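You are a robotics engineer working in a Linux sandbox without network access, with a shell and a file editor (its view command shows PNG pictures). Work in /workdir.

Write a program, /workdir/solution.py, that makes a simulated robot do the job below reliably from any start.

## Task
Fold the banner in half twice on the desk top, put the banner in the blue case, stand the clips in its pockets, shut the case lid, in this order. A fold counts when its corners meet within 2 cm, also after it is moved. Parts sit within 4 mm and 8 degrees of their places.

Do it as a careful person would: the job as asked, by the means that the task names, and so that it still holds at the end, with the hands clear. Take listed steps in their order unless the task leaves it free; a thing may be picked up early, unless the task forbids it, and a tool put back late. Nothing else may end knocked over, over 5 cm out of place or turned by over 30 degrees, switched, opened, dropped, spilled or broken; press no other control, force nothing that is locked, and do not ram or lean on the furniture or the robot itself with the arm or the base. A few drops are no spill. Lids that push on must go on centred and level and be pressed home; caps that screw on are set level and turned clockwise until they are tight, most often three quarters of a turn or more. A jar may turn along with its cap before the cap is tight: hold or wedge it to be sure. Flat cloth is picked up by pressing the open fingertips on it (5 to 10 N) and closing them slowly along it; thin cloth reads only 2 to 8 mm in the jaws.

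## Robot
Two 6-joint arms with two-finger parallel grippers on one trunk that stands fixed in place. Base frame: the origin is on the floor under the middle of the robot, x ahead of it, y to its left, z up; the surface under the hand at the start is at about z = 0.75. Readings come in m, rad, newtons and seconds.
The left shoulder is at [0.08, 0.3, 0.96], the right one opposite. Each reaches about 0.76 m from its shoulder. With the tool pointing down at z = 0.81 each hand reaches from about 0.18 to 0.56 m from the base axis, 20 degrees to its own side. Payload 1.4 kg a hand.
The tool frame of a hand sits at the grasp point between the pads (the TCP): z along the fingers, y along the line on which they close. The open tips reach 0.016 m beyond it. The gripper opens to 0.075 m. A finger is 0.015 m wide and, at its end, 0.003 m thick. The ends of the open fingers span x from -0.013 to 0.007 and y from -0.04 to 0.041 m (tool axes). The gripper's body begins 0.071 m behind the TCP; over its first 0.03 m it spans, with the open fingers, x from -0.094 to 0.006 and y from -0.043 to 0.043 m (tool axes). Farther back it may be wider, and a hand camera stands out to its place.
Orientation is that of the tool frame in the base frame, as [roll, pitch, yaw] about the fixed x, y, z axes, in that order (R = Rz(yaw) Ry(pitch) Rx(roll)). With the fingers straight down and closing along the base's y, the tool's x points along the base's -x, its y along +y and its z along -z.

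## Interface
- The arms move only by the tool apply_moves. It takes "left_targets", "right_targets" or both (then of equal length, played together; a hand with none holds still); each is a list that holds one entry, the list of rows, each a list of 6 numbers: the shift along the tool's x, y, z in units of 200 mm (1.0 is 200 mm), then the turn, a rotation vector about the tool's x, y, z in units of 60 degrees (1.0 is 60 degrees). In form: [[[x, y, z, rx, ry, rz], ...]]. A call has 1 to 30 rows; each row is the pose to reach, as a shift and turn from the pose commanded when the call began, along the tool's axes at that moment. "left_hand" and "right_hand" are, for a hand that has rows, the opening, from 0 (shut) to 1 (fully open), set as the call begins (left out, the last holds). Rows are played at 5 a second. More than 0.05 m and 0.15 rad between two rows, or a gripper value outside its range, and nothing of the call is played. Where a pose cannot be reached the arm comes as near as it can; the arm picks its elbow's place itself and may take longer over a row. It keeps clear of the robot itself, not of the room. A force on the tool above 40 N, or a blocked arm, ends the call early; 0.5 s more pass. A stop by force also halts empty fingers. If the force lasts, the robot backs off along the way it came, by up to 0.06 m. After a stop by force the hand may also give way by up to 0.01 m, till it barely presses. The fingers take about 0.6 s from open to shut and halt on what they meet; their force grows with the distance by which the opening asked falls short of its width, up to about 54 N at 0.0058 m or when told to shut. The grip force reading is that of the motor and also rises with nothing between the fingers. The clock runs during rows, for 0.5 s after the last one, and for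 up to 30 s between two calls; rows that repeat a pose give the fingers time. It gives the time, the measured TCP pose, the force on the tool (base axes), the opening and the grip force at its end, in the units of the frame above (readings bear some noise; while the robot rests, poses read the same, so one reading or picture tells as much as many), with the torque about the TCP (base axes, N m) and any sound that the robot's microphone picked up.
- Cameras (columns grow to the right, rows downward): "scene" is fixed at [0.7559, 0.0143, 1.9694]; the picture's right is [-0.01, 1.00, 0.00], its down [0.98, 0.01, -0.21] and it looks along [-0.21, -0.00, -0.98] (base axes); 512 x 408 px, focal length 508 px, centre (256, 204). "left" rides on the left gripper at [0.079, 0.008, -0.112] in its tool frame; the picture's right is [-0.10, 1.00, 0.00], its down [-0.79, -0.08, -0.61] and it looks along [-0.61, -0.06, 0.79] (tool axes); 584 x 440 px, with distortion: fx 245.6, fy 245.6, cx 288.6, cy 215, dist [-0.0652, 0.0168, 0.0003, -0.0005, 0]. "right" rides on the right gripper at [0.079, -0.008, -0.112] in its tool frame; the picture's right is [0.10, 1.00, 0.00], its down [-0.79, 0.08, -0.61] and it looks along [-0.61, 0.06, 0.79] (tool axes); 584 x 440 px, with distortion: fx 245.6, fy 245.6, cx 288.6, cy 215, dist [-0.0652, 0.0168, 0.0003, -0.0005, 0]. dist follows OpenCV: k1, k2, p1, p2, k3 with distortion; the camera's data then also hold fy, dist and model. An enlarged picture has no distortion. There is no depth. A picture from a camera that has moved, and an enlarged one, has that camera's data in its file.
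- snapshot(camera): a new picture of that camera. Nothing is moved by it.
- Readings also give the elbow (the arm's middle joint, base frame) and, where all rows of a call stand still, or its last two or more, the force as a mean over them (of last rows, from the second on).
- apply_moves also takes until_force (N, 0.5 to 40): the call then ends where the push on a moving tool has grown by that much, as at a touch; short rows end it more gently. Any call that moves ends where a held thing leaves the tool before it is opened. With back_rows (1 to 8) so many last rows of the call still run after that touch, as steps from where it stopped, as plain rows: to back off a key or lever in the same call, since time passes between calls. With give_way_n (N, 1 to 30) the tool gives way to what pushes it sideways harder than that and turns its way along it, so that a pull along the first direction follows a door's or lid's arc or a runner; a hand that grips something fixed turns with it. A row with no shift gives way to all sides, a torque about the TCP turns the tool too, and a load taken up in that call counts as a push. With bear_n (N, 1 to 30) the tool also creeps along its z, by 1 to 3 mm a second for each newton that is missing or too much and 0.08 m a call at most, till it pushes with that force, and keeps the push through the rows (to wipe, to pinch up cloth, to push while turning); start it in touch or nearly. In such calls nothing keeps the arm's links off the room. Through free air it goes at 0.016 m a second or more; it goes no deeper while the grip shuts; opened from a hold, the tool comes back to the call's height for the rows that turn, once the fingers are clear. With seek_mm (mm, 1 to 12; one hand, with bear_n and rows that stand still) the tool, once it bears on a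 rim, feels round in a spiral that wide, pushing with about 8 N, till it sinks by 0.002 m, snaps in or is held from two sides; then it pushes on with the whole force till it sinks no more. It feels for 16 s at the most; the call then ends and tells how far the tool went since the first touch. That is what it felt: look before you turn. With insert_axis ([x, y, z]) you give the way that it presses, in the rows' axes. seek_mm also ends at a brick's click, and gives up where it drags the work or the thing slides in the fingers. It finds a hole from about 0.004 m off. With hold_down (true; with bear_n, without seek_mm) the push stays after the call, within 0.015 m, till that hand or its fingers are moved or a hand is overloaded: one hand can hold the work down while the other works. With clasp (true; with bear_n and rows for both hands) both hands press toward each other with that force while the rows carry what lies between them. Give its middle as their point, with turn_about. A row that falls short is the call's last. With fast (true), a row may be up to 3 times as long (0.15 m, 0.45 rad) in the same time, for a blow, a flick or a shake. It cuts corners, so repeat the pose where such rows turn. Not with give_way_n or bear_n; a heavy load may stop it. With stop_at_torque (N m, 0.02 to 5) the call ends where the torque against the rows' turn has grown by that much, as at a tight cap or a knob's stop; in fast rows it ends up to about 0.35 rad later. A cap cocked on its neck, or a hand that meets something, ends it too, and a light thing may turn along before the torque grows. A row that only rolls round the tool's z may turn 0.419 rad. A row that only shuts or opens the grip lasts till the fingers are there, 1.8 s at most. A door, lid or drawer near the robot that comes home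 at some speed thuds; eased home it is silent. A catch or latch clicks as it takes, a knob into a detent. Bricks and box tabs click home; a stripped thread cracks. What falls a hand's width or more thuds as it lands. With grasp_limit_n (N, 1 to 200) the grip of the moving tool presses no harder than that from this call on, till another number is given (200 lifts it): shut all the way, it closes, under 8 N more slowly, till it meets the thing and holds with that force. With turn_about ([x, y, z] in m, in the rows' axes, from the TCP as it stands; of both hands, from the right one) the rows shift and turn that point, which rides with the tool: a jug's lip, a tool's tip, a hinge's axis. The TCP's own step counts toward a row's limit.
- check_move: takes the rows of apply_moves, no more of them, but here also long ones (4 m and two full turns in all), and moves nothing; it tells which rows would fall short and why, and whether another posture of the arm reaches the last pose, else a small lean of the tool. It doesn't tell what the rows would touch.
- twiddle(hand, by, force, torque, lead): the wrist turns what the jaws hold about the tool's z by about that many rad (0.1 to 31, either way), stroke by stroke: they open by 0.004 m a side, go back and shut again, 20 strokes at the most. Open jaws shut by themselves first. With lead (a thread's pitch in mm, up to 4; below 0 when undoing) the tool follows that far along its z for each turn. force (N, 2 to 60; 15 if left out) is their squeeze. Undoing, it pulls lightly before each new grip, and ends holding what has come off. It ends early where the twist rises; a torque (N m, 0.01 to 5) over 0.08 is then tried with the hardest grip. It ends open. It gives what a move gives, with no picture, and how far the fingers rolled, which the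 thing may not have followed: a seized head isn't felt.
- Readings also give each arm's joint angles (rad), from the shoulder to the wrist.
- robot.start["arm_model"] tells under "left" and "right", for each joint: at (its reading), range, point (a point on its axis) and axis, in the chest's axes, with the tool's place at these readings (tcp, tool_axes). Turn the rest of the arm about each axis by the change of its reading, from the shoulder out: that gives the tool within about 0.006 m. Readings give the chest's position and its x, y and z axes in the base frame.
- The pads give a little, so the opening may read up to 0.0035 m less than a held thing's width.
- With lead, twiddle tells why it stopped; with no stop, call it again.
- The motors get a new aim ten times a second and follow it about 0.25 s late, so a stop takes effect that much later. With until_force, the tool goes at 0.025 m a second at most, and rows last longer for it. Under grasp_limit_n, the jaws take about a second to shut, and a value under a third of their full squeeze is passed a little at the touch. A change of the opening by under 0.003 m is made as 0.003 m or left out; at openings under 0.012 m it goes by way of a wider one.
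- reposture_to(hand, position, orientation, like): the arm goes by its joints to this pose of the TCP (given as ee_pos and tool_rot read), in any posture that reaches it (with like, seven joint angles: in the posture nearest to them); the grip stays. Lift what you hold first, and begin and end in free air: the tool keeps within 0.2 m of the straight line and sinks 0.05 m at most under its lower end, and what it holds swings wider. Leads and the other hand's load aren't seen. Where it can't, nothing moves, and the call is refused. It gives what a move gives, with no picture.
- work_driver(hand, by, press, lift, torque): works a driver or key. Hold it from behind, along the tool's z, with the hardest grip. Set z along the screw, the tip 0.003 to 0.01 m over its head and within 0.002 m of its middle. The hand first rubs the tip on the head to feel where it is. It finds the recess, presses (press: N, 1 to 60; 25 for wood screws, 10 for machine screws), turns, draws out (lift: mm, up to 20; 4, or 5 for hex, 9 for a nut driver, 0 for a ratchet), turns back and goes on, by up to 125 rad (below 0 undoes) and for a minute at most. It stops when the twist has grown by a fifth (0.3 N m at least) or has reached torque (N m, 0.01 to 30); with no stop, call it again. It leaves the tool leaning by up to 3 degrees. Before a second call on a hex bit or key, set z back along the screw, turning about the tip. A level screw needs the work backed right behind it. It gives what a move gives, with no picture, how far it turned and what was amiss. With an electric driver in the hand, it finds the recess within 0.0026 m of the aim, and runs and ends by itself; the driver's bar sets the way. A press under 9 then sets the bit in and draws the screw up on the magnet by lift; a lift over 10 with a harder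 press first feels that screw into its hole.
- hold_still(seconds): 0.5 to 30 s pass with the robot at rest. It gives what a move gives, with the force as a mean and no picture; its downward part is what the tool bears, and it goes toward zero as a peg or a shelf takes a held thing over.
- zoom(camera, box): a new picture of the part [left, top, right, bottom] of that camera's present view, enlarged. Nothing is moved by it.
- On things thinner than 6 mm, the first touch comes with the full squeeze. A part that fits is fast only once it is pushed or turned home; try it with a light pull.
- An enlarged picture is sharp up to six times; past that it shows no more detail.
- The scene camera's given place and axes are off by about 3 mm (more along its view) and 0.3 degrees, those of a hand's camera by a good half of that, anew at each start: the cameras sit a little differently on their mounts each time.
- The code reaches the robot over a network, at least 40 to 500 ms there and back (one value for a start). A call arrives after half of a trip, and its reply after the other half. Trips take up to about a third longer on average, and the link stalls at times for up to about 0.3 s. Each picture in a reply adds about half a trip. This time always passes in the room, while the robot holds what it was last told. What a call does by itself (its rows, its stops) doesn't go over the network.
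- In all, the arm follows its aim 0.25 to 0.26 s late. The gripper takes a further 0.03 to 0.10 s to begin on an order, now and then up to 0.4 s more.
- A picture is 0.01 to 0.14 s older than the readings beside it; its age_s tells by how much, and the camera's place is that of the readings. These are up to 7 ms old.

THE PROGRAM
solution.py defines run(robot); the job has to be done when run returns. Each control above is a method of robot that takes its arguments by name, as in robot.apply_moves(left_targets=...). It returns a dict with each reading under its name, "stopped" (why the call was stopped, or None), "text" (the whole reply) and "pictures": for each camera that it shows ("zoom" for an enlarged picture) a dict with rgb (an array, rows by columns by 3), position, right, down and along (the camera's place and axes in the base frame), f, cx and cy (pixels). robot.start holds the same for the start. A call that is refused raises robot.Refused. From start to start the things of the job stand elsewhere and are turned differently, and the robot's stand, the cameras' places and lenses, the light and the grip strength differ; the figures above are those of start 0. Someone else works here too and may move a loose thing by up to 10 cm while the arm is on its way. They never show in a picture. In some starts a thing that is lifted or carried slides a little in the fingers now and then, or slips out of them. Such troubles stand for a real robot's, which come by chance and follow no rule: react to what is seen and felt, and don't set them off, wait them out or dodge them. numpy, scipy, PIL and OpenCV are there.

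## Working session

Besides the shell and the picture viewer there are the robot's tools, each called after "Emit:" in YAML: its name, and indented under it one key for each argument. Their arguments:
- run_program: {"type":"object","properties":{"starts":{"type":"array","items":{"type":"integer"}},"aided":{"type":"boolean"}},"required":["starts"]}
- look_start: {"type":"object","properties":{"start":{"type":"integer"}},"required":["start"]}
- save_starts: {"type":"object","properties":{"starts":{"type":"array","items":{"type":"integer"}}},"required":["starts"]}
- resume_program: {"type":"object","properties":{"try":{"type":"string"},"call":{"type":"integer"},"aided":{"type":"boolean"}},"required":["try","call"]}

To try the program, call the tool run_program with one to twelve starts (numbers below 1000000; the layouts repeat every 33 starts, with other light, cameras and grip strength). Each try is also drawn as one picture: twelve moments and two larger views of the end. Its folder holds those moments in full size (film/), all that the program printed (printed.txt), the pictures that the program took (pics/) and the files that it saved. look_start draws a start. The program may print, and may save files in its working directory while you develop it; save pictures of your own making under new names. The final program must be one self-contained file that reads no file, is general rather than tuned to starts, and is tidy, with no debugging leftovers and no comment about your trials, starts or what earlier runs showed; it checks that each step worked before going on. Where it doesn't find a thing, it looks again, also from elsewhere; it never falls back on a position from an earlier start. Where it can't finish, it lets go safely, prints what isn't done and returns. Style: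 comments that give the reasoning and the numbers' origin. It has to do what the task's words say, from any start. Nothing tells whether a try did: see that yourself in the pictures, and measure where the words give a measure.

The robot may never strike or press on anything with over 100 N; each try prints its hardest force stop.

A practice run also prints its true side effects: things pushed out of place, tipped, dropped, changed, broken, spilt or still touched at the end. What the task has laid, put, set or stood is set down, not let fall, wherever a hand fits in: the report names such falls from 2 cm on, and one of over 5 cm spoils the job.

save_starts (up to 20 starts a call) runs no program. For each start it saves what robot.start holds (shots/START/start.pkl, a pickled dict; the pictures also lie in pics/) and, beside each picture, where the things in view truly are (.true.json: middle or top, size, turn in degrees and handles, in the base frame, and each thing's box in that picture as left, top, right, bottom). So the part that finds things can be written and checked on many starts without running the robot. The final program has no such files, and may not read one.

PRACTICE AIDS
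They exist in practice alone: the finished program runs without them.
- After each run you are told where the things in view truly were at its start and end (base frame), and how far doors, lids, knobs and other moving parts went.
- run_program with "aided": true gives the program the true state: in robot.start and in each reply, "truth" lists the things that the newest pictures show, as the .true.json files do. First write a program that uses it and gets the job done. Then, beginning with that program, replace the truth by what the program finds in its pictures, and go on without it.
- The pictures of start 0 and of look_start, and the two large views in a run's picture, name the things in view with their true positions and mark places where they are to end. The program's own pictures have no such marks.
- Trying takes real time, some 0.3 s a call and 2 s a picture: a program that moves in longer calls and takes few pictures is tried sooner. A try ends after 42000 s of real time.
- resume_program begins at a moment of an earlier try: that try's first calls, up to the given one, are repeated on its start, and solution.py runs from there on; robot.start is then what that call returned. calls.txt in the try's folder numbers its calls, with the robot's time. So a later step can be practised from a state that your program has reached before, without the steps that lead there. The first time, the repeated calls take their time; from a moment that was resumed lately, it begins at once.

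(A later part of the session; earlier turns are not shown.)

```bash
cd /workdir; cat src/48_crew.py src/50_cloth.py src/55_spread.py
```

```text
# ---------------------------------------------------------------------------------------------
# Getting about
# ---------------------------------------------------------------------------------------------

TRAVEL_HEIGHT = 0.14  # of the TCP, clear of the case's walls, the clips and the crumpled banner


def raised(pose, by):
    return pose[0] + UP * by, pose[1]


class Crew:
    """Arms and eyes together: what every step of the job builds on."""

    def __init__(self, arms, eyes):
        self.arms, self.eyes = arms, eyes

    @property
    def case(self):
        return self.eyes.case

    @property
    def edge(self):
        """The desk's near edge, which the case stands a little way behind."""
        return self.eyes.first_case.place[0] - 0.175

    def route(self, hand, goal, height, pace):
        """Rows to a goal: up, round and down, drawn back toward the robot as far as the open lid requires."""
        start = self.arms.aim[hand]

        def aloft(pose, back):
            point = np.append(pose[0][:2], max(pose[0][2], DESK_Z + height))
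            if back == 0:
                return within_reach(hand, (point, pose[1]))
            out = point[:2] - ARM_ROOT[hand]
            point[:2] -= unit(out) * np.clip(norm(out) - 0.28, 0, back)
            return upright(hand, point, yaw_of(pose[1]))

        def leg(a, b, speed, between=blend):
            count = int(np.ceil(stride(a, b) / (ROW_TIME * min(speed, pace)) - 0.01))
            return [within_reach(hand, between(a, b, step / count)) for step in range(1, count + 1)]

        best, most = None, -np.inf
        enough = min(0.035, *(self.case.clearance(hand, pose, walls=False) - 0.003 for pose in (start, goal)))
        for back in (0, 0.06, 0.12, 0.2, 0.3):
            corners = [start, aloft(start, 0), aloft(start, back), aloft(goal, back), aloft(goal, 0), goal]
            # The arm trails its rows and so cuts corners, which matters most on the way up and down.
            rows = leg(*corners[0:2], 0.22) + leg(*corners[1:3], 0.3)
            rows += leg(*corners[2:4], 0.42, lambda a, b, share: swung(hand, a, b, share))
            rows += leg(*corners[3:5], 0.3) + leg(*corners[4:6], 0.18) + [within_reach(hand, goal)]
            room = min(self.case.clearance(hand, pose, walls=False) for pose in rows)
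            if room > most:
                best, most = rows, room
            if room >= enough:
                break
        if most < 0.015: log('TIGHT ROUTE', hand, round(most, 3), round(enough, 3))
        return best

    def travel(self, goals, gaps=None, height=TRAVEL_HEIGHT, wait=0, pace=0.5):
        rows = {hand: self.route(hand, goal, height, pace) for hand, goal in goals.items()}
        return self.arms.play(self.in_turn(rows) if len(rows) == 2 else rows, gaps, wait)

    def in_turn(self, rows):
        """Both hands' rows, with one hand setting off later if the arms would otherwise meet on the way."""
        def room(rows):
            count = max(map(len, rows.values()))
            return min(between_arms({hand: poses[min(k, len(poses) - 1)] for hand, poses in rows.items()}) for k in range(count))

        orders = [{**rows, hand: [self.arms.aim[hand]] * delay + rows[hand]} for delay in (0, 3, 6, 12, 24) for hand in HANDS]
        return max(orders, key=lambda order: round(min(room(order), ARM_ROOM + 0.01), 2))

    def park(self, hands=HANDS):
        """Draw the hands back; should that be stopped, they go one by one."""
        for group in [hands] + [[hand] for hand in 2 * tuple(hands)]:
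            away = {hand: PARKED[hand] for hand in group if stride(self.arms.aim[hand], PARKED[hand]) > 0.01}
            if away:
                self.travel(away)
        for hand in hands:
            if stride(self.arms.aim[hand], PARKED[hand]) > 0.01:
                raise Trouble(f"the {hand} arm is blocked")
            self.arms.regain(hand)

    def other_views(self):
        """Pictures of the desk from the hands, for what the scene camera doesn't show. They start and end parked."""
        for hand, ys in (("left", (0.55, 0.25)), ("right", (-0.4, -0.1))):
            for y in ys:
                self.arms.go(hand, looking_pose(hand, at([0.25, y], 0.28), at([0.48, y], 0)), speed=0.3, wait=1)
                camera = self.eyes.from_hand(hand)
                self.arms.go(hand, PARKED[hand], speed=0.3)
                yield camera

    def locate_case(self):
        """Find the case: where it was, else anywhere, else with the hands' cameras."""
        eyes = self.eyes
        if self.case and eyes.check_case(self.case):
            return
        if not (eyes.find_case(eyes.scene()) or any(map(eyes.find_case, self.other_views()))):
            raise Trouble("the open case is not to be seen")
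# ---------------------------------------------------------------------------------------------
# Handling cloth
# ---------------------------------------------------------------------------------------------

PINCH_DEPTH = 0.02  # the arm gives about 0.4 N for each millimetre, so this presses with some 8 N
LAYER = 0.002  # what each layer adds to a stack's height
HANG_BACK = 0.065  # the banner hangs this far before the place to which its lower edge is drawn
# Kinds of pinch: the angle from a tip's inward direction at which the fingers best close, how far off that they may be,
# and what a radian off costs. Closing along an edge raises a pleat, which runs in from that edge as a fold does.
ROUGH = (0.0, 1.4, 1.0)
SPIKE = (np.pi / 2, 1.6, 1.5)
PLEAT = (np.pi / 2, 0.25, 5.0)
SCOOP = (0.0, 0.1, 0.0)
# Openings: a small pinch takes no other layer of a heap along, a larger one more surely raises a loop from flat cloth.
ON_HEAP, ON_TIP, ON_FLAT, ON_PACKET = 0.04, 0.048, 0.055, 0.07


class Pinch:
    """A way for a hand to pinch the cloth at a tip of its outline.

    One fingertip stands on the cloth, the other on the desk just outside it. The hand follows inward as they close,
    so the first stays where it is and the second pushes all layers up between them.
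    Closing across a tip, the hand stays where it is.
    """

    def __init__(self, hand, tip, yaw, tilt, opening, stack):
        self.hand, self.tip, self.yaw, self.tilt, self.opening, self.stack = hand, tip, yaw, tilt, opening, stack
        closing = across(heading(yaw))
        self.closing = closing if closing @ tip.inward >= 0 else -closing
        straight = self.closing @ tip.inward
        self.scoop = min(1.0, np.sqrt(2) * straight) if straight > 0.25 else 0.0
        # The fingers' middle keeps 16 mm inside an edge along which they close, the outer one 7 mm outside the one it pushes.
        aside = min(0.016 / np.sin(tip.angle / 2), 0.024) * (tip.inward - straight * self.closing)
        self.inset = self.scoop * (opening / 2 - 0.007) * self.closing + aside
        self.sweep = self.scoop * opening / 2 * self.closing
        self.cost, self.slip, self.depth = 0.0, np.zeros(2), PINCH_DEPTH

    @property
    def anchor(self):
        """The place on the cloth that the fingertips hold."""
        return self.tip.place + self.inset + self.sweep + self.slip

    def keep_behind(self, edge):
        """Move in so that no finger goes over the desk's edge, where it would catch. Returns by how much."""
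        short = max(0.0, edge + 0.015 + abs(self.closing[0]) * self.opening / 2 - self.tip.place[0] - self.inset[0])
        self.inset = self.inset + [short, 0]
        return short

    def pose(self, rise, shift=(0, 0), shut=0.0):
        """The pose with the fingertips this far above the desk, once the fingers have shut by that share."""
        # The inner fingertip stands higher by the stack, so that the outer one stays on the desk under all layers.
        lean = self.scoop * self.stack / max(self.opening * (1 - shut), 0.02)
        axes = turn(np.append(-across(self.closing), 0) * lean) @ tool(self.yaw, self.tilt)
        return at(self.tip.place + self.inset + shift + shut * self.sweep, rise) - TIP * axes[:, 2], axes


class Lane:
    """A strip of the desk along which the banner is drawn out; its trailing edge comes to rest at the origin."""

    def __init__(self, origin, slant, cost=0.0):
        self.origin, self.slant, self.cost = np.array(origin), slant, cost
        self.ahead, self.left = heading(slant), across(heading(slant))

    @classmethod
    def behind(cls, tips):
        """The lane that starts at an end of the banner, given as its left and right tip."""
        return cls((tips[0].place + tips[1].place) / 2, bearing(tips[0].place - tips[1].place) - np.pi / 2)

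    def point(self, ahead, left=0.0):
        return self.origin + ahead * self.ahead + left * self.left

    def local(self, way):
        return np.array([way @ self.ahead, way @ self.left])

    def sides(self, ahead, width):
        """The places that far ahead on the left and the right edge of a cloth in the lane."""
        return [Tip.side(self.point(ahead, side * width / 2), -side * self.left) for side in (1, -1)]

    def corner(self, ahead, left):
        """The corner there of a rectangle that lies in the lane from its origin on."""
        return Tip.square(self.point(ahead, left), (-1 if ahead else 1) * self.ahead - np.sign(left) * self.left)


class Grasp:
    """Both hands holding the banner: their axes in a lane along x, how far left of its middle each is, the cloth's drop.

    For the banner to hang level, a hand that holds it nearer to its end has to be higher by its lift.
    """

    def __init__(self, axes, lefts, drop, lifts=None):
        self.axes, self.lefts, self.drop, self.lifts = axes, lefts, drop, lifts or dict.fromkeys(HANDS, 0.0)

    @classmethod
    def of(cls, pinches, length):
        """The grasp that keeps these pinches as they are to the cloth, which is this long behind their tips."""
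        end = Lane.behind([p.tip for p in pinches])
        holds = {p.hand: end.local(p.anchor - end.origin) for p in pinches}
        inset = np.mean([ahead for ahead, _ in holds.values()])
        return cls({p.hand: tool(p.yaw - end.slant, p.tilt) for p in pinches},
                   {hand: left - 0.001 * SIDE[hand] for hand, (_, left) in holds.items()},
                   length - inset, {hand: inset - ahead for hand, (ahead, _) in holds.items()})

    @property
    def span(self):
        return self.lefts["left"] - self.lefts["right"]

    def turned(self, slant):
        return {hand: yawed(slant) @ axes for hand, axes in self.axes.items()}

    def poses(self, lane, ahead, height):
        hanging = np.clip(height / 0.1 - 0.5, 0, 1)
        return both_at({hand: at(lane.point(ahead, left), height + hanging * self.lifts[hand]) for hand, left in self.lefts.items()},
                       self.turned(lane.slant))

    def grazing(self):
        """Ahead and height from the hang on: the lower edge grazes the desk, so it trails instead of tucking under."""
        return [(-HANG_BACK, self.drop + 0.03), (-0.015, self.drop - 0.02), (0.125, max(self.drop - 0.1, 0.03))]


class ClothPlanner(Crew):
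    """Chooses pinches and lanes that the arms can manage. Costs count roughly in radians of awkwardness."""

    def pinch_choices(self, hand, tip, opening, kind=None, layers=1):
        """The pinches that the arm can make at a tip, best first. A narrow tip is simply taken between the fingers."""
        best, leeway, price = kind or (ROUGH if tip.angle > np.radians(50) else SPIKE)
        out, choices = outward(hand, tip.place), []
        askews = [askew for askew in np.arange(-7, 9) * np.pi / 16 if abs(abs(askew) - best) < leeway]
        for askew, side in product(askews, (-1, 1)):
            yaw, off = out + wrap(bearing(tip.inward) + askew + side * np.pi / 2 - out), abs(askew) - best
            for tilt in (0, 0.15, 0.3, 0.45, 0.6, 0.75, -0.2, -0.4) if abs(yaw - out) < JOINT_HIGH[5] else ():
                pinch = Pinch(hand, tip, yaw, tilt, opening, layers * LAYER)
                pinch.cost = price * abs(off) + 0.2 * abs(yaw - out) + 2 * abs(tilt) + 40 * pinch.keep_behind(self.edge)
                if self.can_make(pinch):
                    choices.append(pinch)
        return sorted(choices, key=lambda pinch: pinch.cost)

    def can_make(self, pinch):
        hand, down = pinch.hand, pinch.pose(0)
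        return (all(joint_room(hand, *pose) > 0.08 for pose in (pinch.pose(-0.015, shut=1), pinch.pose(0.04), down))
                and off_trunk(hand, pinch.pose(-PINCH_DEPTH)) > TRUNK_ROOM - 0.005 and self.case.clearance(hand, down) > 0.01
                and off_desk(hand, down) > 0.008
                and min(self.case.clearance(hand, pose, walls=False) for pose in (down, pinch.pose(0.1))) > 0.03)

    def pairs(self, tips, *how):
        """The two hands' pinches at these tips that leave room between the arms, best first, one for each pair of yaws."""
        choices, yaws = [self.pinch_choices(hand, tip, *how) for hand, tip in zip(HANDS, tips)], set()
        for pair in sorted(product(*choices), key=pinching_cost)[:1500]:
            if (pair[0].yaw, pair[1].yaw) not in yaws and all(
                    between_arms({p.hand: p.pose(rise, shut=shut) for p in pair}) > ARM_ROOM for rise, shut in ((0, 1), (0.05, 0))):
                yaws.add((pair[0].yaw, pair[1].yaw))
                yield pair

    def best_pair(self, ends, *how):
        """The best pinches at any of these pairs of tips, or None."""
        return min((pair for tips in ends for pair in islice(self.pairs(tips, *how), 1)), key=pinching_cost, default=None)

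    def lanes(self, widths, depth, slants, backs=(0.06,)):
        """Lanes between the case and the row of clips for a cloth with this near and far width and this depth.

        It stays behind the desk's edge by one of backs, and as far from the robot's beam, which the hands' cameras would meet.
        """
        beside, lanes = self.case.place[1] + CASE_HALF, []
        for slant, back in product(slants, backs):
            spots = np.array([Lane([0, 0], slant).point(ahead, side * width / 2) for ahead, width in zip((0, depth), widths) for side in (1, -1)])
            for apart in np.arange(0.04, max(0.59 - np.ptp(spots[:, 1]), 0.05), 0.04):
                origin = [max(self.edge, 0.24) + back, beside + apart] - spots.min(0)
                lanes.append(Lane(origin, slant, 12 * max(0.0, 0.08 - apart) + 0.2 * abs(slant)))
        return sorted(lanes, key=lambda lane: lane.cost)

    def strain(self, grasp, lane, ahead, height):
        """What a station costs: much where room is lacking, and a little where the hands have to leave the grasp's axes."""
        poses = grasp.poses(lane, ahead, height)
        lacks, bent = [ARM_ROOM - between_arms(poses)], 0.0
        for hand, axes in grasp.turned(lane.slant).items():
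            pose = poses[hand]
            lacks += [TRUNK_ROOM - off_trunk(hand, pose), 0.012 - off_desk(hand, pose), 0.1 * (0.05 - joint_room(hand, *pose)),
                      0.03 - self.case.clearance(hand, pose, walls=False), 0.015 - self.case.clearance(hand, pose)]
< truncated lines 276-370 >
...ge + 0.1, 0.32), self.case.place[1] + 0.38], 0.0)
            height = max(arms.aim[hand][0][2] for hand in holding) - DESK_Z
            grasp = Grasp(dict.fromkeys(HANDS, POINTING_DOWN), {hand: 0.11 * SIDE[hand] for hand in HANDS}, height)
            path = [grasp.poses(lane, 0.12 * (1 - share), share * height + 0.015) for share in (0.8, 0.4, 0)]
            arms.follow({hand: [poses[hand] for poses in path] for hand in holding}, 0.2)
        shut = [hand for hand in HANDS if arms.gap(hand) < 0.025 and stride(arms.aim[hand], PARKED[hand]) > 0.01]
        if shut:
            arms.grip(dict.fromkeys(shut, 0.04))
        self.park()

    def carry(self, stations, speed=0.2, **options):
        """Both hands through a list of pairs of poses. Returns whether both still hold."""
        stopped = self.arms.follow({hand: [station[hand] for station in stations] for hand in HANDS}, speed, **options)
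        return not stopped and all(map(self.holds, HANDS))

    def span(self):
        return norm(fingertips(self.arms.pose("left")) - fingertips(self.arms.pose("right")))

    def hang(self, grasp, lane):
        """Lift what both hands hold off the desk, turning the pair to face along the lane. Returns whether they hold."""
        starts = [fingertips(self.arms.aim[hand]) for hand in HANDS]
        middle, slant = (starts[0] + starts[1]) / 2, wrap(bearing(starts[0] - starts[1]) - np.pi / 2)
        goal = at(lane.point(-HANG_BACK, np.mean(list(grasp.lefts.values()))), grasp.drop + 0.06)
        spans = [norm((starts[0] - starts[1])[:2]), grasp.span]
        before = {hand: yawed(-slant) @ self.arms.aim[hand][1] for hand in HANDS}
        stations = []
        for share in np.linspace(0, 1, 7)[1:]:
            # The pair turns before it is high, where the forearms would be in each other's way.
            turned = min(1.0, 1.5 * share)
            way = Lane((middle + (goal - middle) * share)[:2], slant + (lane.slant - slant) * turned)
            axes = {hand: turn(turn_between(before[hand], grasp.axes[hand]) * turned) @ before[hand] for hand in HANDS}
            lefts = {hand: SIDE[hand] * np.interp(share, [0, 1], spans) / 2 for hand in HANDS}
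            stations.append(Grasp(axes, lefts, 0, grasp.lifts).poses(way, 0, middle[2] - DESK_Z + (goal[2] - middle[2]) * share**0.8))
        return self.carry(stations, 0.25)

    def shake(self, swings, beats=5):
        """Rows to and fro are near the second sway of the hanging cloth: it whips, and layers that cling fall open."""
        rows = {hand: [within_reach(hand, (self.arms.aim[hand][0] + swing * share, self.arms.aim[hand][1]))
                       for share in (1, 0) * beats] for hand, swing in swings.items()}
        return not self.arms.play(rows, wait=8) and all(map(self.holds, swings))

    def shake_out(self, lane, by=None, beats=5):
        by = by or self.swing
        return self.shake({hand: np.append(by * lane.ahead - 0.005 * SIDE[hand] * lane.left, -0.02) for hand in HANDS}, beats)
# ---------------------------------------------------------------------------------------------
# Spreading the banner out
# ---------------------------------------------------------------------------------------------

DIAGONAL = np.hypot(LONG, SHORT)
GRIP_INSET = 0.03  # a roughly pinched corner is held about this far in
DROPS = {SHORT: LONG - GRIP_INSET, LONG: SHORT - GRIP_INSET, DIAGONAL: LONG * SHORT / DIAGONAL}
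SLANTS = np.arange(-0.9, 0.61, 0.15)
APEX_ASIDE = (LONG**2 - SHORT**2) / (2 * DIAGONAL)  # of the free corners from the diagonal's middle


def length_held(span):
    """Which of the banner's lengths lies between hands that have it taut this far apart."""
    return min(DROPS, key=lambda length: abs(length - 2 * GRIP_INSET - span))


def trailing_corner(lane, span):
    """Where the corner comes to rest that is a short side from the right hand's, when the banner is laid by a longer length."""
    return lane.corner(0, -APEX_ASIDE if length_held(span) == DIAGONAL else -LONG / 2)


class Spreader(ClothHands):
    """Opens the heap out: by a corner, then by the diagonal, then by a short side.

    Each time the banner is hung and laid down again, the part that hung lowest trails behind, smooth and easy to take.
    """

    def take_any(self, view):
        """Pinch the tip that is most like a corner. Returns the hand that holds it, or None."""
        def unlikeness(tip):
            return tip.angle - 5 * norm(tip.place - view.middle)

        tips = sorted(view.tips, key=unlikeness)[:4] + [view.tip_toward([-1, side]) for side in (-1, 0, 1)]
        choices = [choice for tip, hand in product(tips, HANDS) for choice in self.pinch_choices(hand, tip, ON_HEAP)[:1]]
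        # A tip that has been tried in vain gives way to another.
        pinch = min(choices, default=None, key=lambda choice: unlikeness(choice.tip) + 0.3 * choice.cost + 0.3 * (choice.hand == "right")
                    + sum(norm(choice.tip.place - place) < 0.03 for place in self.tried))
        if pinch is None:
            raise Trouble("the banner is out of reach")
        self.tried.append(pinch.tip.place)
        return pinch.hand if self.pinch([pinch]) else None

    def take_trailing(self, hand, expected, height, least=0.0):
        """Look from above for the tip that trails about there, and pinch it while the other hand keeps its hold."""
        arms, other = self.arms, self.arms.aim[OTHER[hand]]
        above = at(np.maximum(expected.place, [0.31, -1]), height)
        hovers = [upright(hand, above, outward(hand, above) + twist) for twist in (0, 0.4, -0.4, 0.8, -0.8)]
        hover = max(hovers, key=lambda pose: round(min(between_arms({hand: pose, OTHER[hand]: other}), 2 * ARM_ROOM), 2))
        if self.travel({hand: hover}, {hand: FULL_GAP}, 0.12, wait=2):
            return False
        view = self.eyes.banner_near(hand, expected.place, LAYER, 0.22)
        dbg_view(view, self)
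        tip = view.found and view.tip_toward(-expected.inward)
        if not (tip and view.seen[tip.index]):
            view = self.eyes.banner()
            dbg_view(view, self)
            tip = view.found and view.tip_toward(-expected.inward)
        if not tip:
            return False
        log('trailing', hand[0], 'exp', mm(expected.place), 'off', mm(tip.place - expected.place), 'from holder', mm(norm(tip.place - other[0][:2])))
        if norm(tip.place - other[0][:2]) < least:
            return False
        choices = [choice for choice in self.pinch_choices(hand, tip, ON_TIP)[:40] if all(
            between_arms({hand: choice.pose(rise), OTHER[hand]: other}) > ARM_ROOM for rise in (0, 0.1))]
        return bool(choices) and self.pinch(choices[:1])

    def take_tail(self, holder):
        """Hung by any point, the banner's lowest point is a corner: lay that down sideways for the other hand to take."""
        arms, way = self.arms, np.array([0.0, SIDE[holder]])
        # Clear of the case, and where one hand can hold it high and the other reach it.
        beside = self.case.place[1]
        y = max(beside + 0.19, -0.13) if holder == "left" else np.clip(beside + 0.4, 0.03, 0.22)
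        place = np.array([max(self.edge + 0.12, 0.36), y])

        def station(point, height, lean=0.0):
            # Leaning the way it goes, the hand leaves room over the tail.
            axes = turn(np.append(across(way), 0) * lean) @ tool(outward(holder, point))
            return fingertips_at(holder, at(point, height), axes)

        midway = (fingertips(arms.aim[holder])[:2] + place + 0.1 * way) / 2
        if arms.go(holder, station(midway, 0.3), station(place, 0.52), speed=0.3, wait=2):
            return False
        if not self.shake({holder: np.append(self.swing * way, -0.03)}):
            return False
        dbg_hung(self, 'single', holder)
        path = [station(place + along * way, height, lean) for along, height, lean in ((0.1, 0.42, 0), (0.26, 0.28, 0.3), (0.38, 0.2, 0.6))]
        if arms.go(holder, *path, speed=0.3) or not self.holds(holder):
            return False
        return self.take_trailing(OTHER[holder], Tip.square(place + 0.04 * way, way), 0.2)

    def take_diagonal(self, view):
        """Each hand in turn takes the lowest corner, till the two hold opposite ones. Returns the grasp, or None."""
        holder = self.take_any(view)
        for least in (0.41, 0.41, 0.39, 0.0):
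            grasp = holder and self.take_tail(holder) and self.stretch(DIAGONAL)
            if not grasp or grasp.span > least:
                return grasp
            self.arms.grip({holder: 0.05})
            self.park([holder])
            holder = OTHER[holder]

    def stretch(self, least):
        """Lift the banner with both hands and draw it taut; least is the shortest length that they should hold.

        Returns the grasp, or None.
        """
        arms = self.arms
        slant = bearing(arms.aim["left"][0] - arms.aim["right"][0]) - np.pi / 2
        # Hands that point nearly along their arms take least room; a twisted grip does no harm at this stage.
        axes = {hand: tool(np.clip(wrap(yaw_of(arms.aim[hand][1]) - slant) + 0.4 * SIDE[hand], -0.7, 0.7) - 0.4 * SIDE[hand])
                for hand in HANDS}

        def grasp(span, held):
            return Grasp(axes, {hand: SIDE[hand] * span / 2 for hand in HANDS}, DROPS[held])

        span = max(least - 0.17, 0.17)
        lane = Lane([max(self.edge + 0.07, 0.3), max(self.case.place[1] + 0.37, 0.0)], 0.0)
        if not self.hang(grasp(span, least), lane):
            return None
        # The arms are soft: where the hands no longer follow, the cloth is taut.
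        lags = []
        while span < DIAGONAL and span - self.span() < 0.022:
            span += 0.025
            if not self.carry([grasp(span, least).poses(lane, -HANG_BACK, DROPS[least] + 0.06)], 0.1):
                return None
            lags.append(span - self.span())
        span = self.span() - 0.008
        log('taut', mm(span), 'lags', mm(lags)); dbg_hung(self, 'taut')
        taut = grasp(span, length_held(span))
        return taut if self.carry([taut.poses(lane, -HANG_BACK, taut.drop + 0.07)]) else None

    def ease_of_first_fold(self, lane):
        """Hands that both point to the left can afterwards turn the banner to the right, as the second fold needs it."""
        return min((pinching_cost(pair) + sum(p.yaw < lane.slant for p in pair) for pair in
                    islice(self.pairs(lane.sides(LONG / 2, SHORT), ON_FLAT, PLEAT), 8)), default=pinching_cost(None))

    def plan_lay(self, grasp):
        """The lane and the stations in it for laying the banner down away from the robot, as far as the arms reach."""
        held, best, least = length_held(grasp.span), None, np.inf
        if held == SHORT:
            onward, fars = self.ease_of_first_fold, (0.34, 0.31)
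            lanes = self.lanes((held, held), fars[0], SLANTS, (0.02, 0.06))
        else:
            def onward(lane):
                return pinching_cost(self.pinch_choices("left", trailing_corner(lane, grasp.span), ON_TIP)[:1])

            fars = (min(grasp.drop, 0.26),)
            lanes = self.lanes((2 * APEX_ASIDE if held == DIAGONAL else held, held), fars[0], SLANTS)
        onward = lru_cache(None)(onward)
        for short, far in enumerate(fars):
            stations = grasp.grazing() + [(far, max(grasp.drop - far - 0.01, 0.02)), (far, 0.012)]
            lane, cost = self.best_lane(grasp, lanes, [stations[-1], stations[0]], onward, least - short)
            if lane:
                best, least = (lane, stations), cost + short
        log('lane', mm(best[0].origin), round(best[0].slant, 2), 'far', round(best[1][-1][0], 2), 'cost', round(least, 1))
        return best

    def lay(self, grasp):
        """Shake the banner and lay it down. Returns the lane, or None."""
        lane, stations = self.plan_lay(grasp)
        if not (self.carry([grasp.poses(lane, -HANG_BACK, grasp.drop + 0.07)]) and self.shake_out(lane)):
            return None
        dbg_hung(self, 'shaken')
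        laid = self.carry([grasp.poses(lane, *station) for station in stations], 0.17)
        if laid and length_held(grasp.span) == SHORT: laid = dbg_ear(self, grasp, lane, stations)
        return lane if laid else None

    def lay_by_short_side(self, grasp):
        """The right hand keeps its corner and the left takes the one next to it. Returns the lane, or None."""
        for _ in range(4):
            lane = grasp and self.lay(grasp)
            if not lane:
                break
            if length_held(grasp.span) == SHORT:
                self.release(dict.fromkeys(HANDS, 0.6 * lane.ahead), 0.05)
                return lane
            self.release({"left": 0.6 * lane.ahead}, 0.05)
            corner = Tip.square(trailing_corner(lane, grasp.span).place, unit(lane.ahead + 0.5 * lane.left))
            if self.take_trailing("left", corner, 0.17, 0.2):
                grasp = self.stretch(SHORT)
            else:
                self.park(["left"])
                grasp = self.holds("right") and self.take_tail("right") and self.stretch(DIAGONAL)
        return None

    @staticmethod
    def clean_edge(view, lane):
        """The trailing edge's two corners if they are square, a short side apart and joined by a straight outline, or None."""
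        edge = Lane.behind([view.tip_toward(side * lane.left - lane.ahead) for side in (1, -1)])
        corners = [view.corner(edge.corner(0, side * SHORT / 2), 0.03) for side in (1, -1)]
        if None in corners:
            return None
        bends = np.abs((view.stretch(corners[0].index, corners[1].index) - corners[0].place) @ edge.ahead).max()
        off = norm(corners[0].place - corners[1].place) - SHORT
        log('edge', mm(corners[0].place), mm(corners[1].place), 'off', mm(off), 'bends', mm(bends), 'missing', mm([c.missing for c in corners]))
        return corners if -0.025 < off < 0.012 and bends < 0.015 and max(corner.missing for corner in corners) < 0.009 else None

    def spread(self, rounds, make_room):
        """Returns the two near corners once a short side lies smooth there, or None."""
        lane, repeats, self.tried = None, 0, []
        for done in range(rounds + 1):
            if lane is None:
                make_room()
            view, pair = self.look(), None
            corners = lane and self.clean_edge(view, lane)
            if corners or done == rounds:
                return corners
            if lane and repeats < 2:
                near = [view.tip_toward(0.5 * side * lane.left - lane.ahead) for side in (1, -1)]
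                pair = self.best_pair([near], ON_TIP) if 0.22 < norm(near[0].place - near[1].place) < 0.43 else None
            repeats = repeats + 1 if pair else 0
            log('ROUND', 'edge' if pair else 'diagonal')
            lane = self.lay_by_short_side((self.pinch(pair) and self.stretch(SHORT)) if pair else self.take_diagonal(view)) or None
            self.let_go()
```

```bash
cd /workdir; sed -n 172,275p src/50_cloth.py
```

```text
        poses = grasp.poses(lane, ahead, height)
        lacks, bent = [ARM_ROOM - between_arms(poses)], 0.0
        for hand, axes in grasp.turned(lane.slant).items():
            pose = poses[hand]
            lacks += [TRUNK_ROOM - off_trunk(hand, pose), 0.012 - off_desk(hand, pose), 0.1 * (0.05 - joint_room(hand, *pose)),
                      0.03 - self.case.clearance(hand, pose, walls=False), 0.015 - self.case.clearance(hand, pose)]
            bent += norm(turn_between(pose[1], axes))
        return 200 * np.maximum(lacks, 0).sum() + bent * (1.5 if height < 0.03 else 0.2)

    def best_lane(self, grasp, lanes, stations, onward, least=np.inf):
        """The cheapest lane, or None if none costs under least, and its cost; onward tells that of the next step there."""
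        best = None
        for lane in lanes:
            cost = lane.cost
            for station in stations:
                cost += self.strain(grasp, lane, *station) if cost < least else 0
            cost += onward(lane) if cost < least else 0
            if cost < least:
                best, least = lane, cost
        return best, least


def pinching_cost(pinches):
    return sum(pinch.cost for pinch in pinches) if pinches else 10.0


class ClothHands(ClothPlanner):
    """The moves that spreading, folding and stowing have in common."""

    def holds(self, hand, least=0.0004):
        """Shut on nothing the jaws read up to 1 mm, mostly 0; a layer adds about 0.8 mm."""
        return least < self.arms.gap(hand) < 0.025

    def look(self):
        self.park()
        views = map(self.eyes.banner, chain([None], self.other_views()))
        view = next((view for view in views if view.found), None)
        if view is None:
            raise Trouble("the banner is not to be seen on the desk")
        dbg_view(view, self)
        return view

    def pinch(self, pinches, flat=False):
        """Make these pinches; one that comes up empty is made once more, larger. Returns whether all hold."""
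        arms, open_hands = self.arms, list(pinches)
        if self.travel({p.hand: p.pose(0.04) for p in pinches}, {p.hand: p.opening for p in pinches}, 0.12, wait=1):
            return False
        for _ in range(2):
            if self._press_and_close(open_hands):
                return False
            open_hands = [p for p in open_hands if not self.holds(p.hand, 0.0011)]
            if not open_hands:
                return True
            for p in open_hands:
                vars(p).update(vars(Pinch(p.hand, p.tip, p.yaw, p.tilt, min(p.opening + 0.015, FULL_GAP), p.stack)))
                p.inset = p.inset + (0 if flat else 0.012) * p.tip.inward
                p.keep_behind(self.edge)
            arms.grip({p.hand: p.opening for p in open_hands})
            arms.follow({p.hand: [p.pose(0.04)] for p in open_hands}, 0.1, wait=1)
        return False

    def _press_and_close(self, pinches):
        """Returns why it was stopped, if it was."""
        arms = self.arms
        stopped = arms.follow({p.hand: [p.pose(0.012)] for p in pinches}, 0.1, wait=1)
        # Going on the same way, the joints keep the same lag, so what is off here can be taken out on the way down.
        shifts = {p.hand: (p.pose(0.012)[0] - arms.pose(p.hand)[0])[:2] for p in pinches}
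        stopped = stopped or arms.follow({p.hand: [p.pose(-p.depth, shifts[p.hand])] for p in pinches}, 0.07)
        if stopped:
            return stopped
        for p in pinches:
            p.slip = (arms.pose(p.hand)[0] - p.pose(0)[0])[:2]
        dbg_pinch(self, pinches, 'press')
        for share in (1 / 3, 2 / 3, 1):
            stopped = stopped or arms.play({p.hand: [p.pose(-p.depth, shifts[p.hand], share)] for p in pinches},
                                           {p.hand: p.opening * (1 - share) for p in pinches}, grasp_limit_n=30)
            # Cloth that shifts between closing fingers is reported as lost; whether it is shows in the end.
            stopped = None if "left the tool" in (stopped or "") else stopped
        dbg_pinch(self, pinches, 'shut')
        arms.follow({p.hand: [p.pose(0.025, shut=1)] for p in pinches}, 0.12, {p.hand: 0 for p in pinches}, wait=1,
                    despite=("left the tool", "arm was blocked"))
        dbg_pinch(self, pinches, 'up')
        return stopped

    def release(self, ways, opening=0.06):
        """Open the fingers, each hand going its way meanwhile so that the pinched loop can unroll there, and lift them."""
        arms, starts = self.arms, dict(self.arms.aim)
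        for share in (0.5, 1):
            # Where the closing line slopes, the hand rises by what the lower finger would sink.
            shifts = {hand: share * opening / 2 * np.append(way, abs(starts[hand][1][2, 1])) for hand, way in ways.items()}
            arms.play({hand: [within_reach(hand, (starts[hand][0] + shift, starts[hand][1]))] for hand, shift in shifts.items()},
                      dict.fromkeys(ways, share * opening), despite=("left the tool", "arm was blocked"))
        arms.follow({hand: [raised(arms.aim[hand], 0.05)] for hand in ways}, 0.1)

    def let_go(self):
        """Set down what the hands hold, in the middle of the free desk if it hangs from them, and draw them back."""
        arms = self.arms
        holding = [hand for hand in HANDS if self.holds(hand)]
        if any(fingertips(arms.pose(hand))[2] > DESK_Z + 0.045 for hand in holding):
            self.park([hand for hand in HANDS if hand not in holding])
            lane = Lane([max(self.edge + 0.1, 0.32), self.case.place[1] + 0.38], 0.0)
            height = max(arms.aim[hand][0][2] for hand in holding) - DESK_Z
            grasp = Grasp(dict.fromkeys(HANDS, POINTING_DOWN), {hand: 0.11 * SIDE[hand] for hand in HANDS}, height)
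            path = [grasp.poses(lane, 0.12 * (1 - share), share * height + 0.015) for share in (0.8, 0.4, 0)]
```

```bash
cd /workdir; cat src/60_fold.py src/65_stow.py dev/e20.py dev/e21.py
```

```text
# ---------------------------------------------------------------------------------------------
# Folding
# ---------------------------------------------------------------------------------------------

OVERDRAW = 0.03  # the folded banner is drawn on by this much once it lies, which pulls it straight


def strip_middle(lane):
    """The ends of the second fold's line on the strip in a lane: at the free edges, and at the first fold."""
    return [Tip.side(lane.origin, lane.ahead), Tip.side(lane.point(LONG / 2), -lane.ahead)]


def draping(grasp):
    """Ahead and height from the hang till the crease is down."""
    drop = grasp.drop
    return [(-0.05 - OVERDRAW, drop + 0.03), (-0.01 - OVERDRAW, drop - 0.015), (0.5 * drop, 0.45 * drop), (drop - 0.015, 0.025), (drop, 0.012)]


class Folder(Spreader):
    """Each fold: pinch a pleat at both ends of its line and lift it, so that both halves hang down alike, then lay them down.

    The corners are never gripped: they hang free and trail side by side.
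    """

    def plan_fold(self, tips, length, layers, slants, onward):
        """The best pinches at these ends of the fold's line and the lane to lay the banner in, or None."""
        lanes = self.lanes([norm(tips[0].place - tips[1].place)] * 2, length / 2, slants, (0.02, 0.07, 0.12))
        best, least, onward = None, np.inf, lru_cache(None)(onward)
        for pinches in islice(self.pairs(tips, ON_FLAT, PLEAT, layers), 8):
            grasp = Grasp.of(pinches, (length - ON_FLAT) / 2)
            stations, own = draping(grasp), pinching_cost(pinches)
            lane, cost = self.best_lane(grasp, lanes, [stations[-1], stations[0]], onward, least - own)
            if lane:
                best, least = (pinches, lane), cost + own
        log('plan', best and ([(mm(p.tip.place), round(np.degrees(p.yaw)), p.tilt) for p in best[0]], mm(best[1].origin), round(best[1].slant, 2)), round(least, 1))
        return best

    def drape(self, pinches, length, lane, beats):
        """Hang the banner from these pinches and lay it down in the lane. Returns whether it was held all the while."""
        grasp, held = Grasp.of(pinches, (length - ON_FLAT) / 2), Lane.behind([p.tip for p in pinches])
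        grasp.lifts = dict.fromkeys(HANDS, 0.0)
        if not self.hang(grasp, held):
            return False
        dbg_halves(self, 'hung', held)
        if beats and not self.shake_out(held, 0.07, beats):
            return False
        if not self.hang(grasp, Lane(lane.point(-0.015), lane.slant)) or not self.carry([self.arms.aim], wait=4):
            return False
        dbg_halves(self, 'turned', lane)
        if not self.carry([grasp.poses(lane, *station) for station in draping(grasp)], 0.1):
            return False
        dbg_release(self, 'down', lane, None)
        self.release(dict.fromkeys(HANDS, lane.ahead), 0.04)
        dbg_release(self, 'open', lane, None)
        return True

    def ease_of_second_fold(self, lane):
        return pinching_cost(self.best_pair([strip_middle(lane)], ON_FLAT, PLEAT, 2))

    def rectangle(self, view, lane, depth, width):
        """The lane of a rectangle of about this size that the outline shows, and its corners by their (ahead, left) signs."""
        tips = {(ahead, side): view.tip_toward((2 * ahead - 1) * lane.ahead + side * lane.left) for ahead in (0, 1) for side in (1, -1)}
        edge = Lane.behind([tips[0, 1], tips[0, -1]])
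        corners = {(ahead, side): view.corner(Tip(tip.place, edge.corner(ahead * depth, side * width / 2).edges), 0.03) or tip
                   for (ahead, side), tip in tips.items()}
        edge = Lane.behind([corners[0, 1], corners[0, -1]])
        log('rectangle', round(edge.slant, 2), [c and (mm(edge.local(c.place - edge.origin)), mm(c.missing)) for c in corners.values()])
        return edge, corners

    def fold_once(self, view, corners):
        """Short side onto short side. Returns the ends of the second fold's line if the corners meet, else None."""
        near = Lane.behind(corners)
        tips = [view.on_edge(tip) for tip in near.sides(LONG / 2, SHORT)]
        log('mid', [mm(near.local(t.place - near.origin)) for t in tips]); dbg_release(self, 'flat', near, None)
        pinches, lane = self.plan_fold(tips, LONG, 1, np.arange(-1.6, -0.3, 0.2), self.ease_of_second_fold) or (None, None)
        folded = pinches and self.pinch(pinches, flat=True) and (dbg_release(self, 'pinched', near, None) or self.drape(pinches, LONG, lane, 4))
        self.let_go()
        if not folded:
            return None
        view = self.look()
        lane, corners = self.rectangle(view, lane, LONG / 2, SHORT)
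        if not dbg_fold(self, 1, lane): return None
        return [view.on_edge(Tip.side((corners[ahead, 1].place + corners[ahead, -1].place) / 2, way * lane.ahead)) for ahead, way in ((0, 1), (1, -1))]

    def packet_pinch(self, tip):
        """The right hand's best pinch at the middle of the packet's side, with the packet to the fingers' left, or None."""
        return next((p for p in self.pinch_choices("right", tip, ON_PACKET, SCOOP, 4) if p.closing @ across(heading(p.yaw)) > 0), None)

    def fold_again(self, tips):
        """One end of the strip onto the other. Returns the packet's lane if the corners meet, else None."""
        def onward(lane):
            pinch = self.packet_pinch(Tip.side(lane.point(SHORT / 4, -LONG / 4), lane.left))
            return pinching_cost(pinch and [pinch])

        pinches, lane = self.plan_fold(tips, SHORT, 2, np.arange(-0.6, 0.61, 0.2), onward) or (None, None)
        pinches = pinches and dbg_layers(self, pinches)
        folded = pinches and self.drape(pinches, SHORT, lane, 0)
        self.let_go()
        if not folded:
            return None
        view = self.look()
        lane, corners = self.rectangle(view, lane, SHORT / 2, LONG / 2)
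        if not dbg_fold(self, 2, lane): return None
        return view, lane
# ---------------------------------------------------------------------------------------------
# Putting the banner in the case
# ---------------------------------------------------------------------------------------------

BAY_X = (DIVIDER_X[1] + CASE_INSIDE) / 2  # the middle of the banner's part of the case


class Stower(Folder):
    """Takes the packet by the middle of a short side, all layers together, and draws it into the case."""

    def stow(self, view, lane):
        self.locate_case()
        arms, case = self.arms, self.case
        box = cv2.boxPoints(cv2.minAreaRect(view.line.astype(np.float32))).astype(float)
        box = box[np.argsort(box @ lane.left)]
        side, length = box[:2].mean(0), norm(box[2:].mean(0) - box[:2].mean(0))
        inward = unit(box[2:].mean(0) - side)
        side = view.line[np.argmin(np.abs((view.line - side) @ across(inward)) + 0.1 * (view.line - side) @ inward)]
        length = (box[2:].mean(0) - side) @ inward
        pinch = self.packet_pinch(Tip.side(side, inward))
        log('STOW', mm(side), mm(length), round(bearing(inward) - np.pi / 2, 2), pinch and pinch.tilt)
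        if pinch is None or not self.pinch([pinch]):
            return False
        dbg_hung(self, 'lifted')
        behind = length - (pinch.anchor - side) @ inward
        rest = length / 2 - behind

        def station(y, height, lean=0.2):
            axes = yawed(case.yaw) @ turn([lean, 0, 0]) @ tool(0, 0.25)
            return fingertips_at("right", case.point([BAY_X, y, height]), axes)

        if self.variant:
            lifted = fingertips_at("right", at(pinch.anchor + 0.04 * inward, behind + 0.05), arms.aim["right"][1])
            path = [lifted, station(0.19, behind + 0.08, 0), station(0.115, behind + 0.06, 0),
                    station(0.105, behind + 0.01, 0), station(0.06, behind - 0.03), station(rest + 0.02, 0.05)]
        else:
            start = case.local(at(pinch.anchor, 0))[1]
            path = [station(max(start - 0.04, 0.19), 0.08), station(0.14, 0.095), station(0.08, 0.09), station(0.02, 0.065), station(rest - 0.01, 0.055)]
        for part in (path[:3], path[3:]):
            if arms.go("right", *part, speed=0.1, wait=1) or not self.holds("right"):
                return False
            dbg_hung(self, 'over'); self.eyes.from_hand("right")
        arms.go("right", station(rest, CASE_FLOOR + 0.012), speed=0.05)
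        dbg_release(self, 'down', Lane([0, 0], 0), None)
        self.release({"right": -0.8 * across(heading(case.yaw))})
        dbg_release(self, 'open', Lane([0, 0], 0), None)
        self.park()
        return self.stowed()

    def stowed(self):
        """Whether the banner lies within the walls and clear of the pockets."""
        eyes = self.eyes
        self.locate_case()
        low, high = self.case.place - 0.2, self.case.place + [0.2, 0.3]
        view = BannerView(eyes.desk(low, high), low, high, 0.015)
        dbg_view(view, self)
        if not view.found:
            return False
        local = self.case.local(np.column_stack([view.line, np.zeros(len(view.line))]))
        log('STOWED x', mm([local[:, 0].min(), local[:, 0].max()]), 'y', mm([local[:, 1].min(), local[:, 1].max()]))
        dbg_fold(self, 3, Lane([0, 0], 0))
        return local[:, 0].min() > DIVIDER_X[0] - 0.003 and np.abs(local[:, :2]).max() < CASE_HALF
def truth_now(s):
    s.eyes.robot.snapshot(camera='scene'); return corners(s.eyes.robot.last)
def dbg_halves(s,tag,lane):
    C=truth_now(s)
    if C is None: return
    m=(fingertips(s.arms.pose('left'))+fingertips(s.arms.pose('right')))/2
    log('  ',tag,mm([[*lane.local((c-m)[:2]),(c-m)[2]] for c in C]),'span',mm(s.span()))
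def dbg_ear(s,grasp,lane,stations):
    a=s.arms
    def ear(tag):
        C=truth_now(s); i=np.argsort(C[:,:2]@lane.ahead)[:2]; i=i[np.argsort(i%2)]; v=lane.local((C[i[1]]-C[i[0]])[:2]); d=norm(v)
        is_ear=0.268<d<0.284 and 0.008<v[0]<0.045
        log('EAR' if is_ear else 'no ear',tag,i.tolist(),mm(d),mm(v)); return is_ear
    def P(l,*st): return [grasp.poses(l,*x) for x in st]
    if not ear('first'): return True
    L=grasp.drop
    for k in s.remedies:
        if not s.carry(P(lane,(0.12,0.6*L),(-HANG_BACK,L+0.06)),0.25): return False
        if k=='A':
            ok=s.shake_out(lane,0.12,10) and s.carry(P(lane,*stations),0.17)
        elif k=='B':
            e=Lane([s.edge,lane.point(0.1)[1]],0.0)
            ok=(s.carry(P(e,(-0.028,L+0.05)),0.15,wait=8) and s.carry(P(e,(-0.028,L-0.1),(0.04,L-0.12),(0.18,L-0.2)),0.12)
                and s.carry(P(e,(0.28,L-0.2)),0.01))
            dbg_halves(s,'edge',e)
            ok=ok and s.carry(P(lane,*stations[3:]),0.12)
        elif k=='C':
            ok=(s.carry(P(lane,(0.2,L+0.05)),0.2,wait=5) and s.carry(P(lane,(0.17,L-0.03),(0.03,L-0.12),(-0.02,L-0.12)),0.15,wait=8)
                and s.carry(P(lane,(-HANG_BACK,L+0.06)),0.2,wait=8) and s.carry(P(lane,*stations),0.17))
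        if not ok: return False
        if not ear('after '+k): break
    return True
def dbg_layers(s,pinches):
    a=s.arms; M,Cp=pinches; lane=Lane(M.tip.place,bearing(M.tip.inward))
    def state(tag):
        s.eyes.robot.snapshot(camera='left'); C=corners(s.eyes.robot.last)
        if C is None: C=truth_now(s)
        log('  layers',tag,inlane(C,lane),'F',a.state['left_force'][2],'gap',a.gap('left'))
        return np.array([norm(C[0]-C[1]),norm(C[2]-C[3])]) if norm(C[0]-C[1])<.35 and norm(C[0]-C[1])>.1 else np.array([norm(C[0]-C[3]),norm(C[1]-C[2])])
    if s.travel({p.hand:p.pose(0.04) for p in pinches},{p.hand:p.opening for p in pinches},0.12,wait=1): return None
    for depth in s.depths:
        before=state('before')
        a.go('left',M.pose(0.012),speed=0.1,wait=1); sh=(M.pose(0.012)[0]-a.pose('left')[0])[:2]
        a.go('left',M.pose(-depth,sh),speed=0.07)
        for share in (.25,.5,.75,1): a.play({'left':[M.pose(-depth,sh)]},{'left':M.opening*(1-share)},grasp_limit_n=40)
        got=before-state('depth %.3f'%depth); log('GATHERED',depth,mm(got))
        if got.min()>0.025:
            a.go('left',M.pose(0.02),speed=0.1,gap=0,despite=("left the tool","arm was blocked"))
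            return pinches if s._press_and_close([Cp]) is None and s.holds('right') else None
        a.go('left',M.pose(-0.015,sh),speed=0.07)
        for share in (.33,.66,1): a.play({'left':[M.pose(-0.015,sh)]},{'left':M.opening*share})
        a.go('left',M.pose(0.04),speed=0.1)
    state('undone')
    pairs=[(p,q) for p,q in product(s.pinch_choices('left',M.tip,0.048,SCOOP,2),s.pinch_choices('right',Cp.tip,ON_FLAT,PLEAT,2))
           if all(between_arms({k.hand:k.pose(r,shut=t) for k in (p,q)})>ARM_ROOM-.005 for r,t in((0,1),(.05,0)))]
    if not pairs: log('no scoop pair'); return None
    pair=min(pairs,key=pinching_cost)
    if not s.pinch(pair,flat=True): return None
    state('scooped')
    if not s.tent: return pair
    a.follow({p.hand:[p.pose(0.04,shut=1)] for p in pair},0.08); state('tent')
    s.release({'left':-pair[0].closing},0.045); state('let go')
    q=pair[1]
    again=[p for p in s.pinch_choices('left',M.tip,0.06,PLEAT,2) if all(between_arms({'left':p.pose(r),'right':q.pose(.02,shut=1)})>ARM_ROOM-.005 for r in(0,.08))]
    if not again: log('no second pleat'); return None
    p=again[0]; p.inset=p.inset+0.006*p.tip.inward
    a.go('right',q.pose(0.015,shut=1),speed=0.08); a.go('left',p.pose(0.08),speed=0.3,gap=0.06,wait=1); state('over')
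    a.go('left',p.pose(0.015),speed=0.1,wait=1); sh=(p.pose(0.015)[0]-a.pose('left')[0])[:2]; a.go('left',p.pose(0.002,sh),speed=0.05); state('down')
    a.grip({'left':0.03},grasp_limit_n=30); a.grip({'left':0}); a.go('left',p.pose(0.02),speed=0.1); state('regripped')
    return [p,q] if s.holds('left') else None
def lax_edge(view,lane):
    edge=Lane.behind([view.tip_toward(side*lane.left-lane.ahead) for side in (1,-1)])
    cs=[view.corner(edge.corner(0,side*SHORT/2),0.04) for side in (1,-1)]
    if None in cs: return None
    bends=np.abs((view.stretch(cs[0].index,cs[1].index)-cs[0].place)@edge.ahead).max(); off=norm(cs[0].place-cs[1].place)-SHORT
    log('edge',mm(cs[0].place),mm(cs[1].place),'off',mm(off),'bends',mm(bends),'missing',mm([c.missing for c in cs]))
    Spreader.view=view
    return cs if -0.025<off<0.012 and bends<0.032 else None
Spreader.clean_edge=staticmethod(lax_edge)
def main(robot):
    CAP[0]=430
    n=which(robot); a,e=begin(robot)
    clips,cloth=ClipHands(a,e),Stower(a,e)
    k=[0,1,2,3,4,5,6,7,10,11,16,22].index(n) if n in (0,1,2,3,4,5,6,7,10,11,16,22) else n
    cloth.variant=k//2%2; cloth.swing=(0.08,0.115)[k%2]; cloth.remedies=('ABC','BCA','CAB')[k%3]; cloth.depths=((.02,.045),(.045,))[k%4==3]; cloth.tent=k//2%2==0
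    log('variant',cloth.variant,cloth.swing,cloth.remedies,cloth.depths,cloth.tent)
    for attempt in range(2):
        flat=cloth.spread(5,clips.clear_lane)
        if not flat: break
        checkpoint('flat',a,e)
        ends=cloth.fold_once(Spreader.view,flat)
        packet=ends and cloth.fold_again(ends)
        if packet:
            ok=cloth.stow(*packet); log('STOW RESULT',ok)
        if ends or a.state['time']>300: break
    cloth.let_go()
def main(robot):
    a,e=begin(robot); CAP[0]=robot.start['time']+90; c=Stower(a,e)
    for h in HANDS: a.adrift.add(h); a.regain(h)
    e.robot.snapshot(camera='scene'); C=corners(robot.last)
    def both(tag):
        for k in(2,3): D=shot(e,'scene',C[k],0.06,f'{tag} c{k}')
        return D
    C=both('start')
    H=lambda p,z:fingertips_at('right',at(p,z),tool(0.6,0.3))
    def stroke(start,end,hold,tag,look=True):
        o=outward('left',end); P=lambda p,z:fingertips_at('left',at(p,z),tool(o,0.6))
        c.travel({'left':P(start,0.03),'right':H(hold,0.03)},{'left':0,'right':0.05},0.08)
        a.follow({'left':[P(start,-0.015)],'right':[H(hold,-0.025)]},0.07)
        a.go('left',P(end,-0.012),speed=0.07); a.go('left',P(end,0.04),speed=0.1); a.go('right',H(hold,0.04),speed=0.1)
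        D=shot(e,'left',at(end,0)-0.03*np.append(unit(end-start),0),60,tag+' hand')
        c.park(); return shot(e,'scene',D[3],0.06,tag)
    out=unit(np.array([1.0,0.9]))
    C=stroke(C[3][:2]-0.035*out,C[3][:2]+0.09*out,[0.52,0.0],'diag')
    al=unit((C[3]-C[2])[:2]); inn=across(al)
    C=stroke(C[3][:2]-0.08*al+0.012*inn,C[3][:2]+0.06*al+0.012*inn,C[2][:2]+0.05*al+0.09*inn,'along')
    C=stroke(C[3][:2]-0.05*out,C[3][:2]+0.06*out,[0.52,0.0],'diag2')
    e.banner()
```

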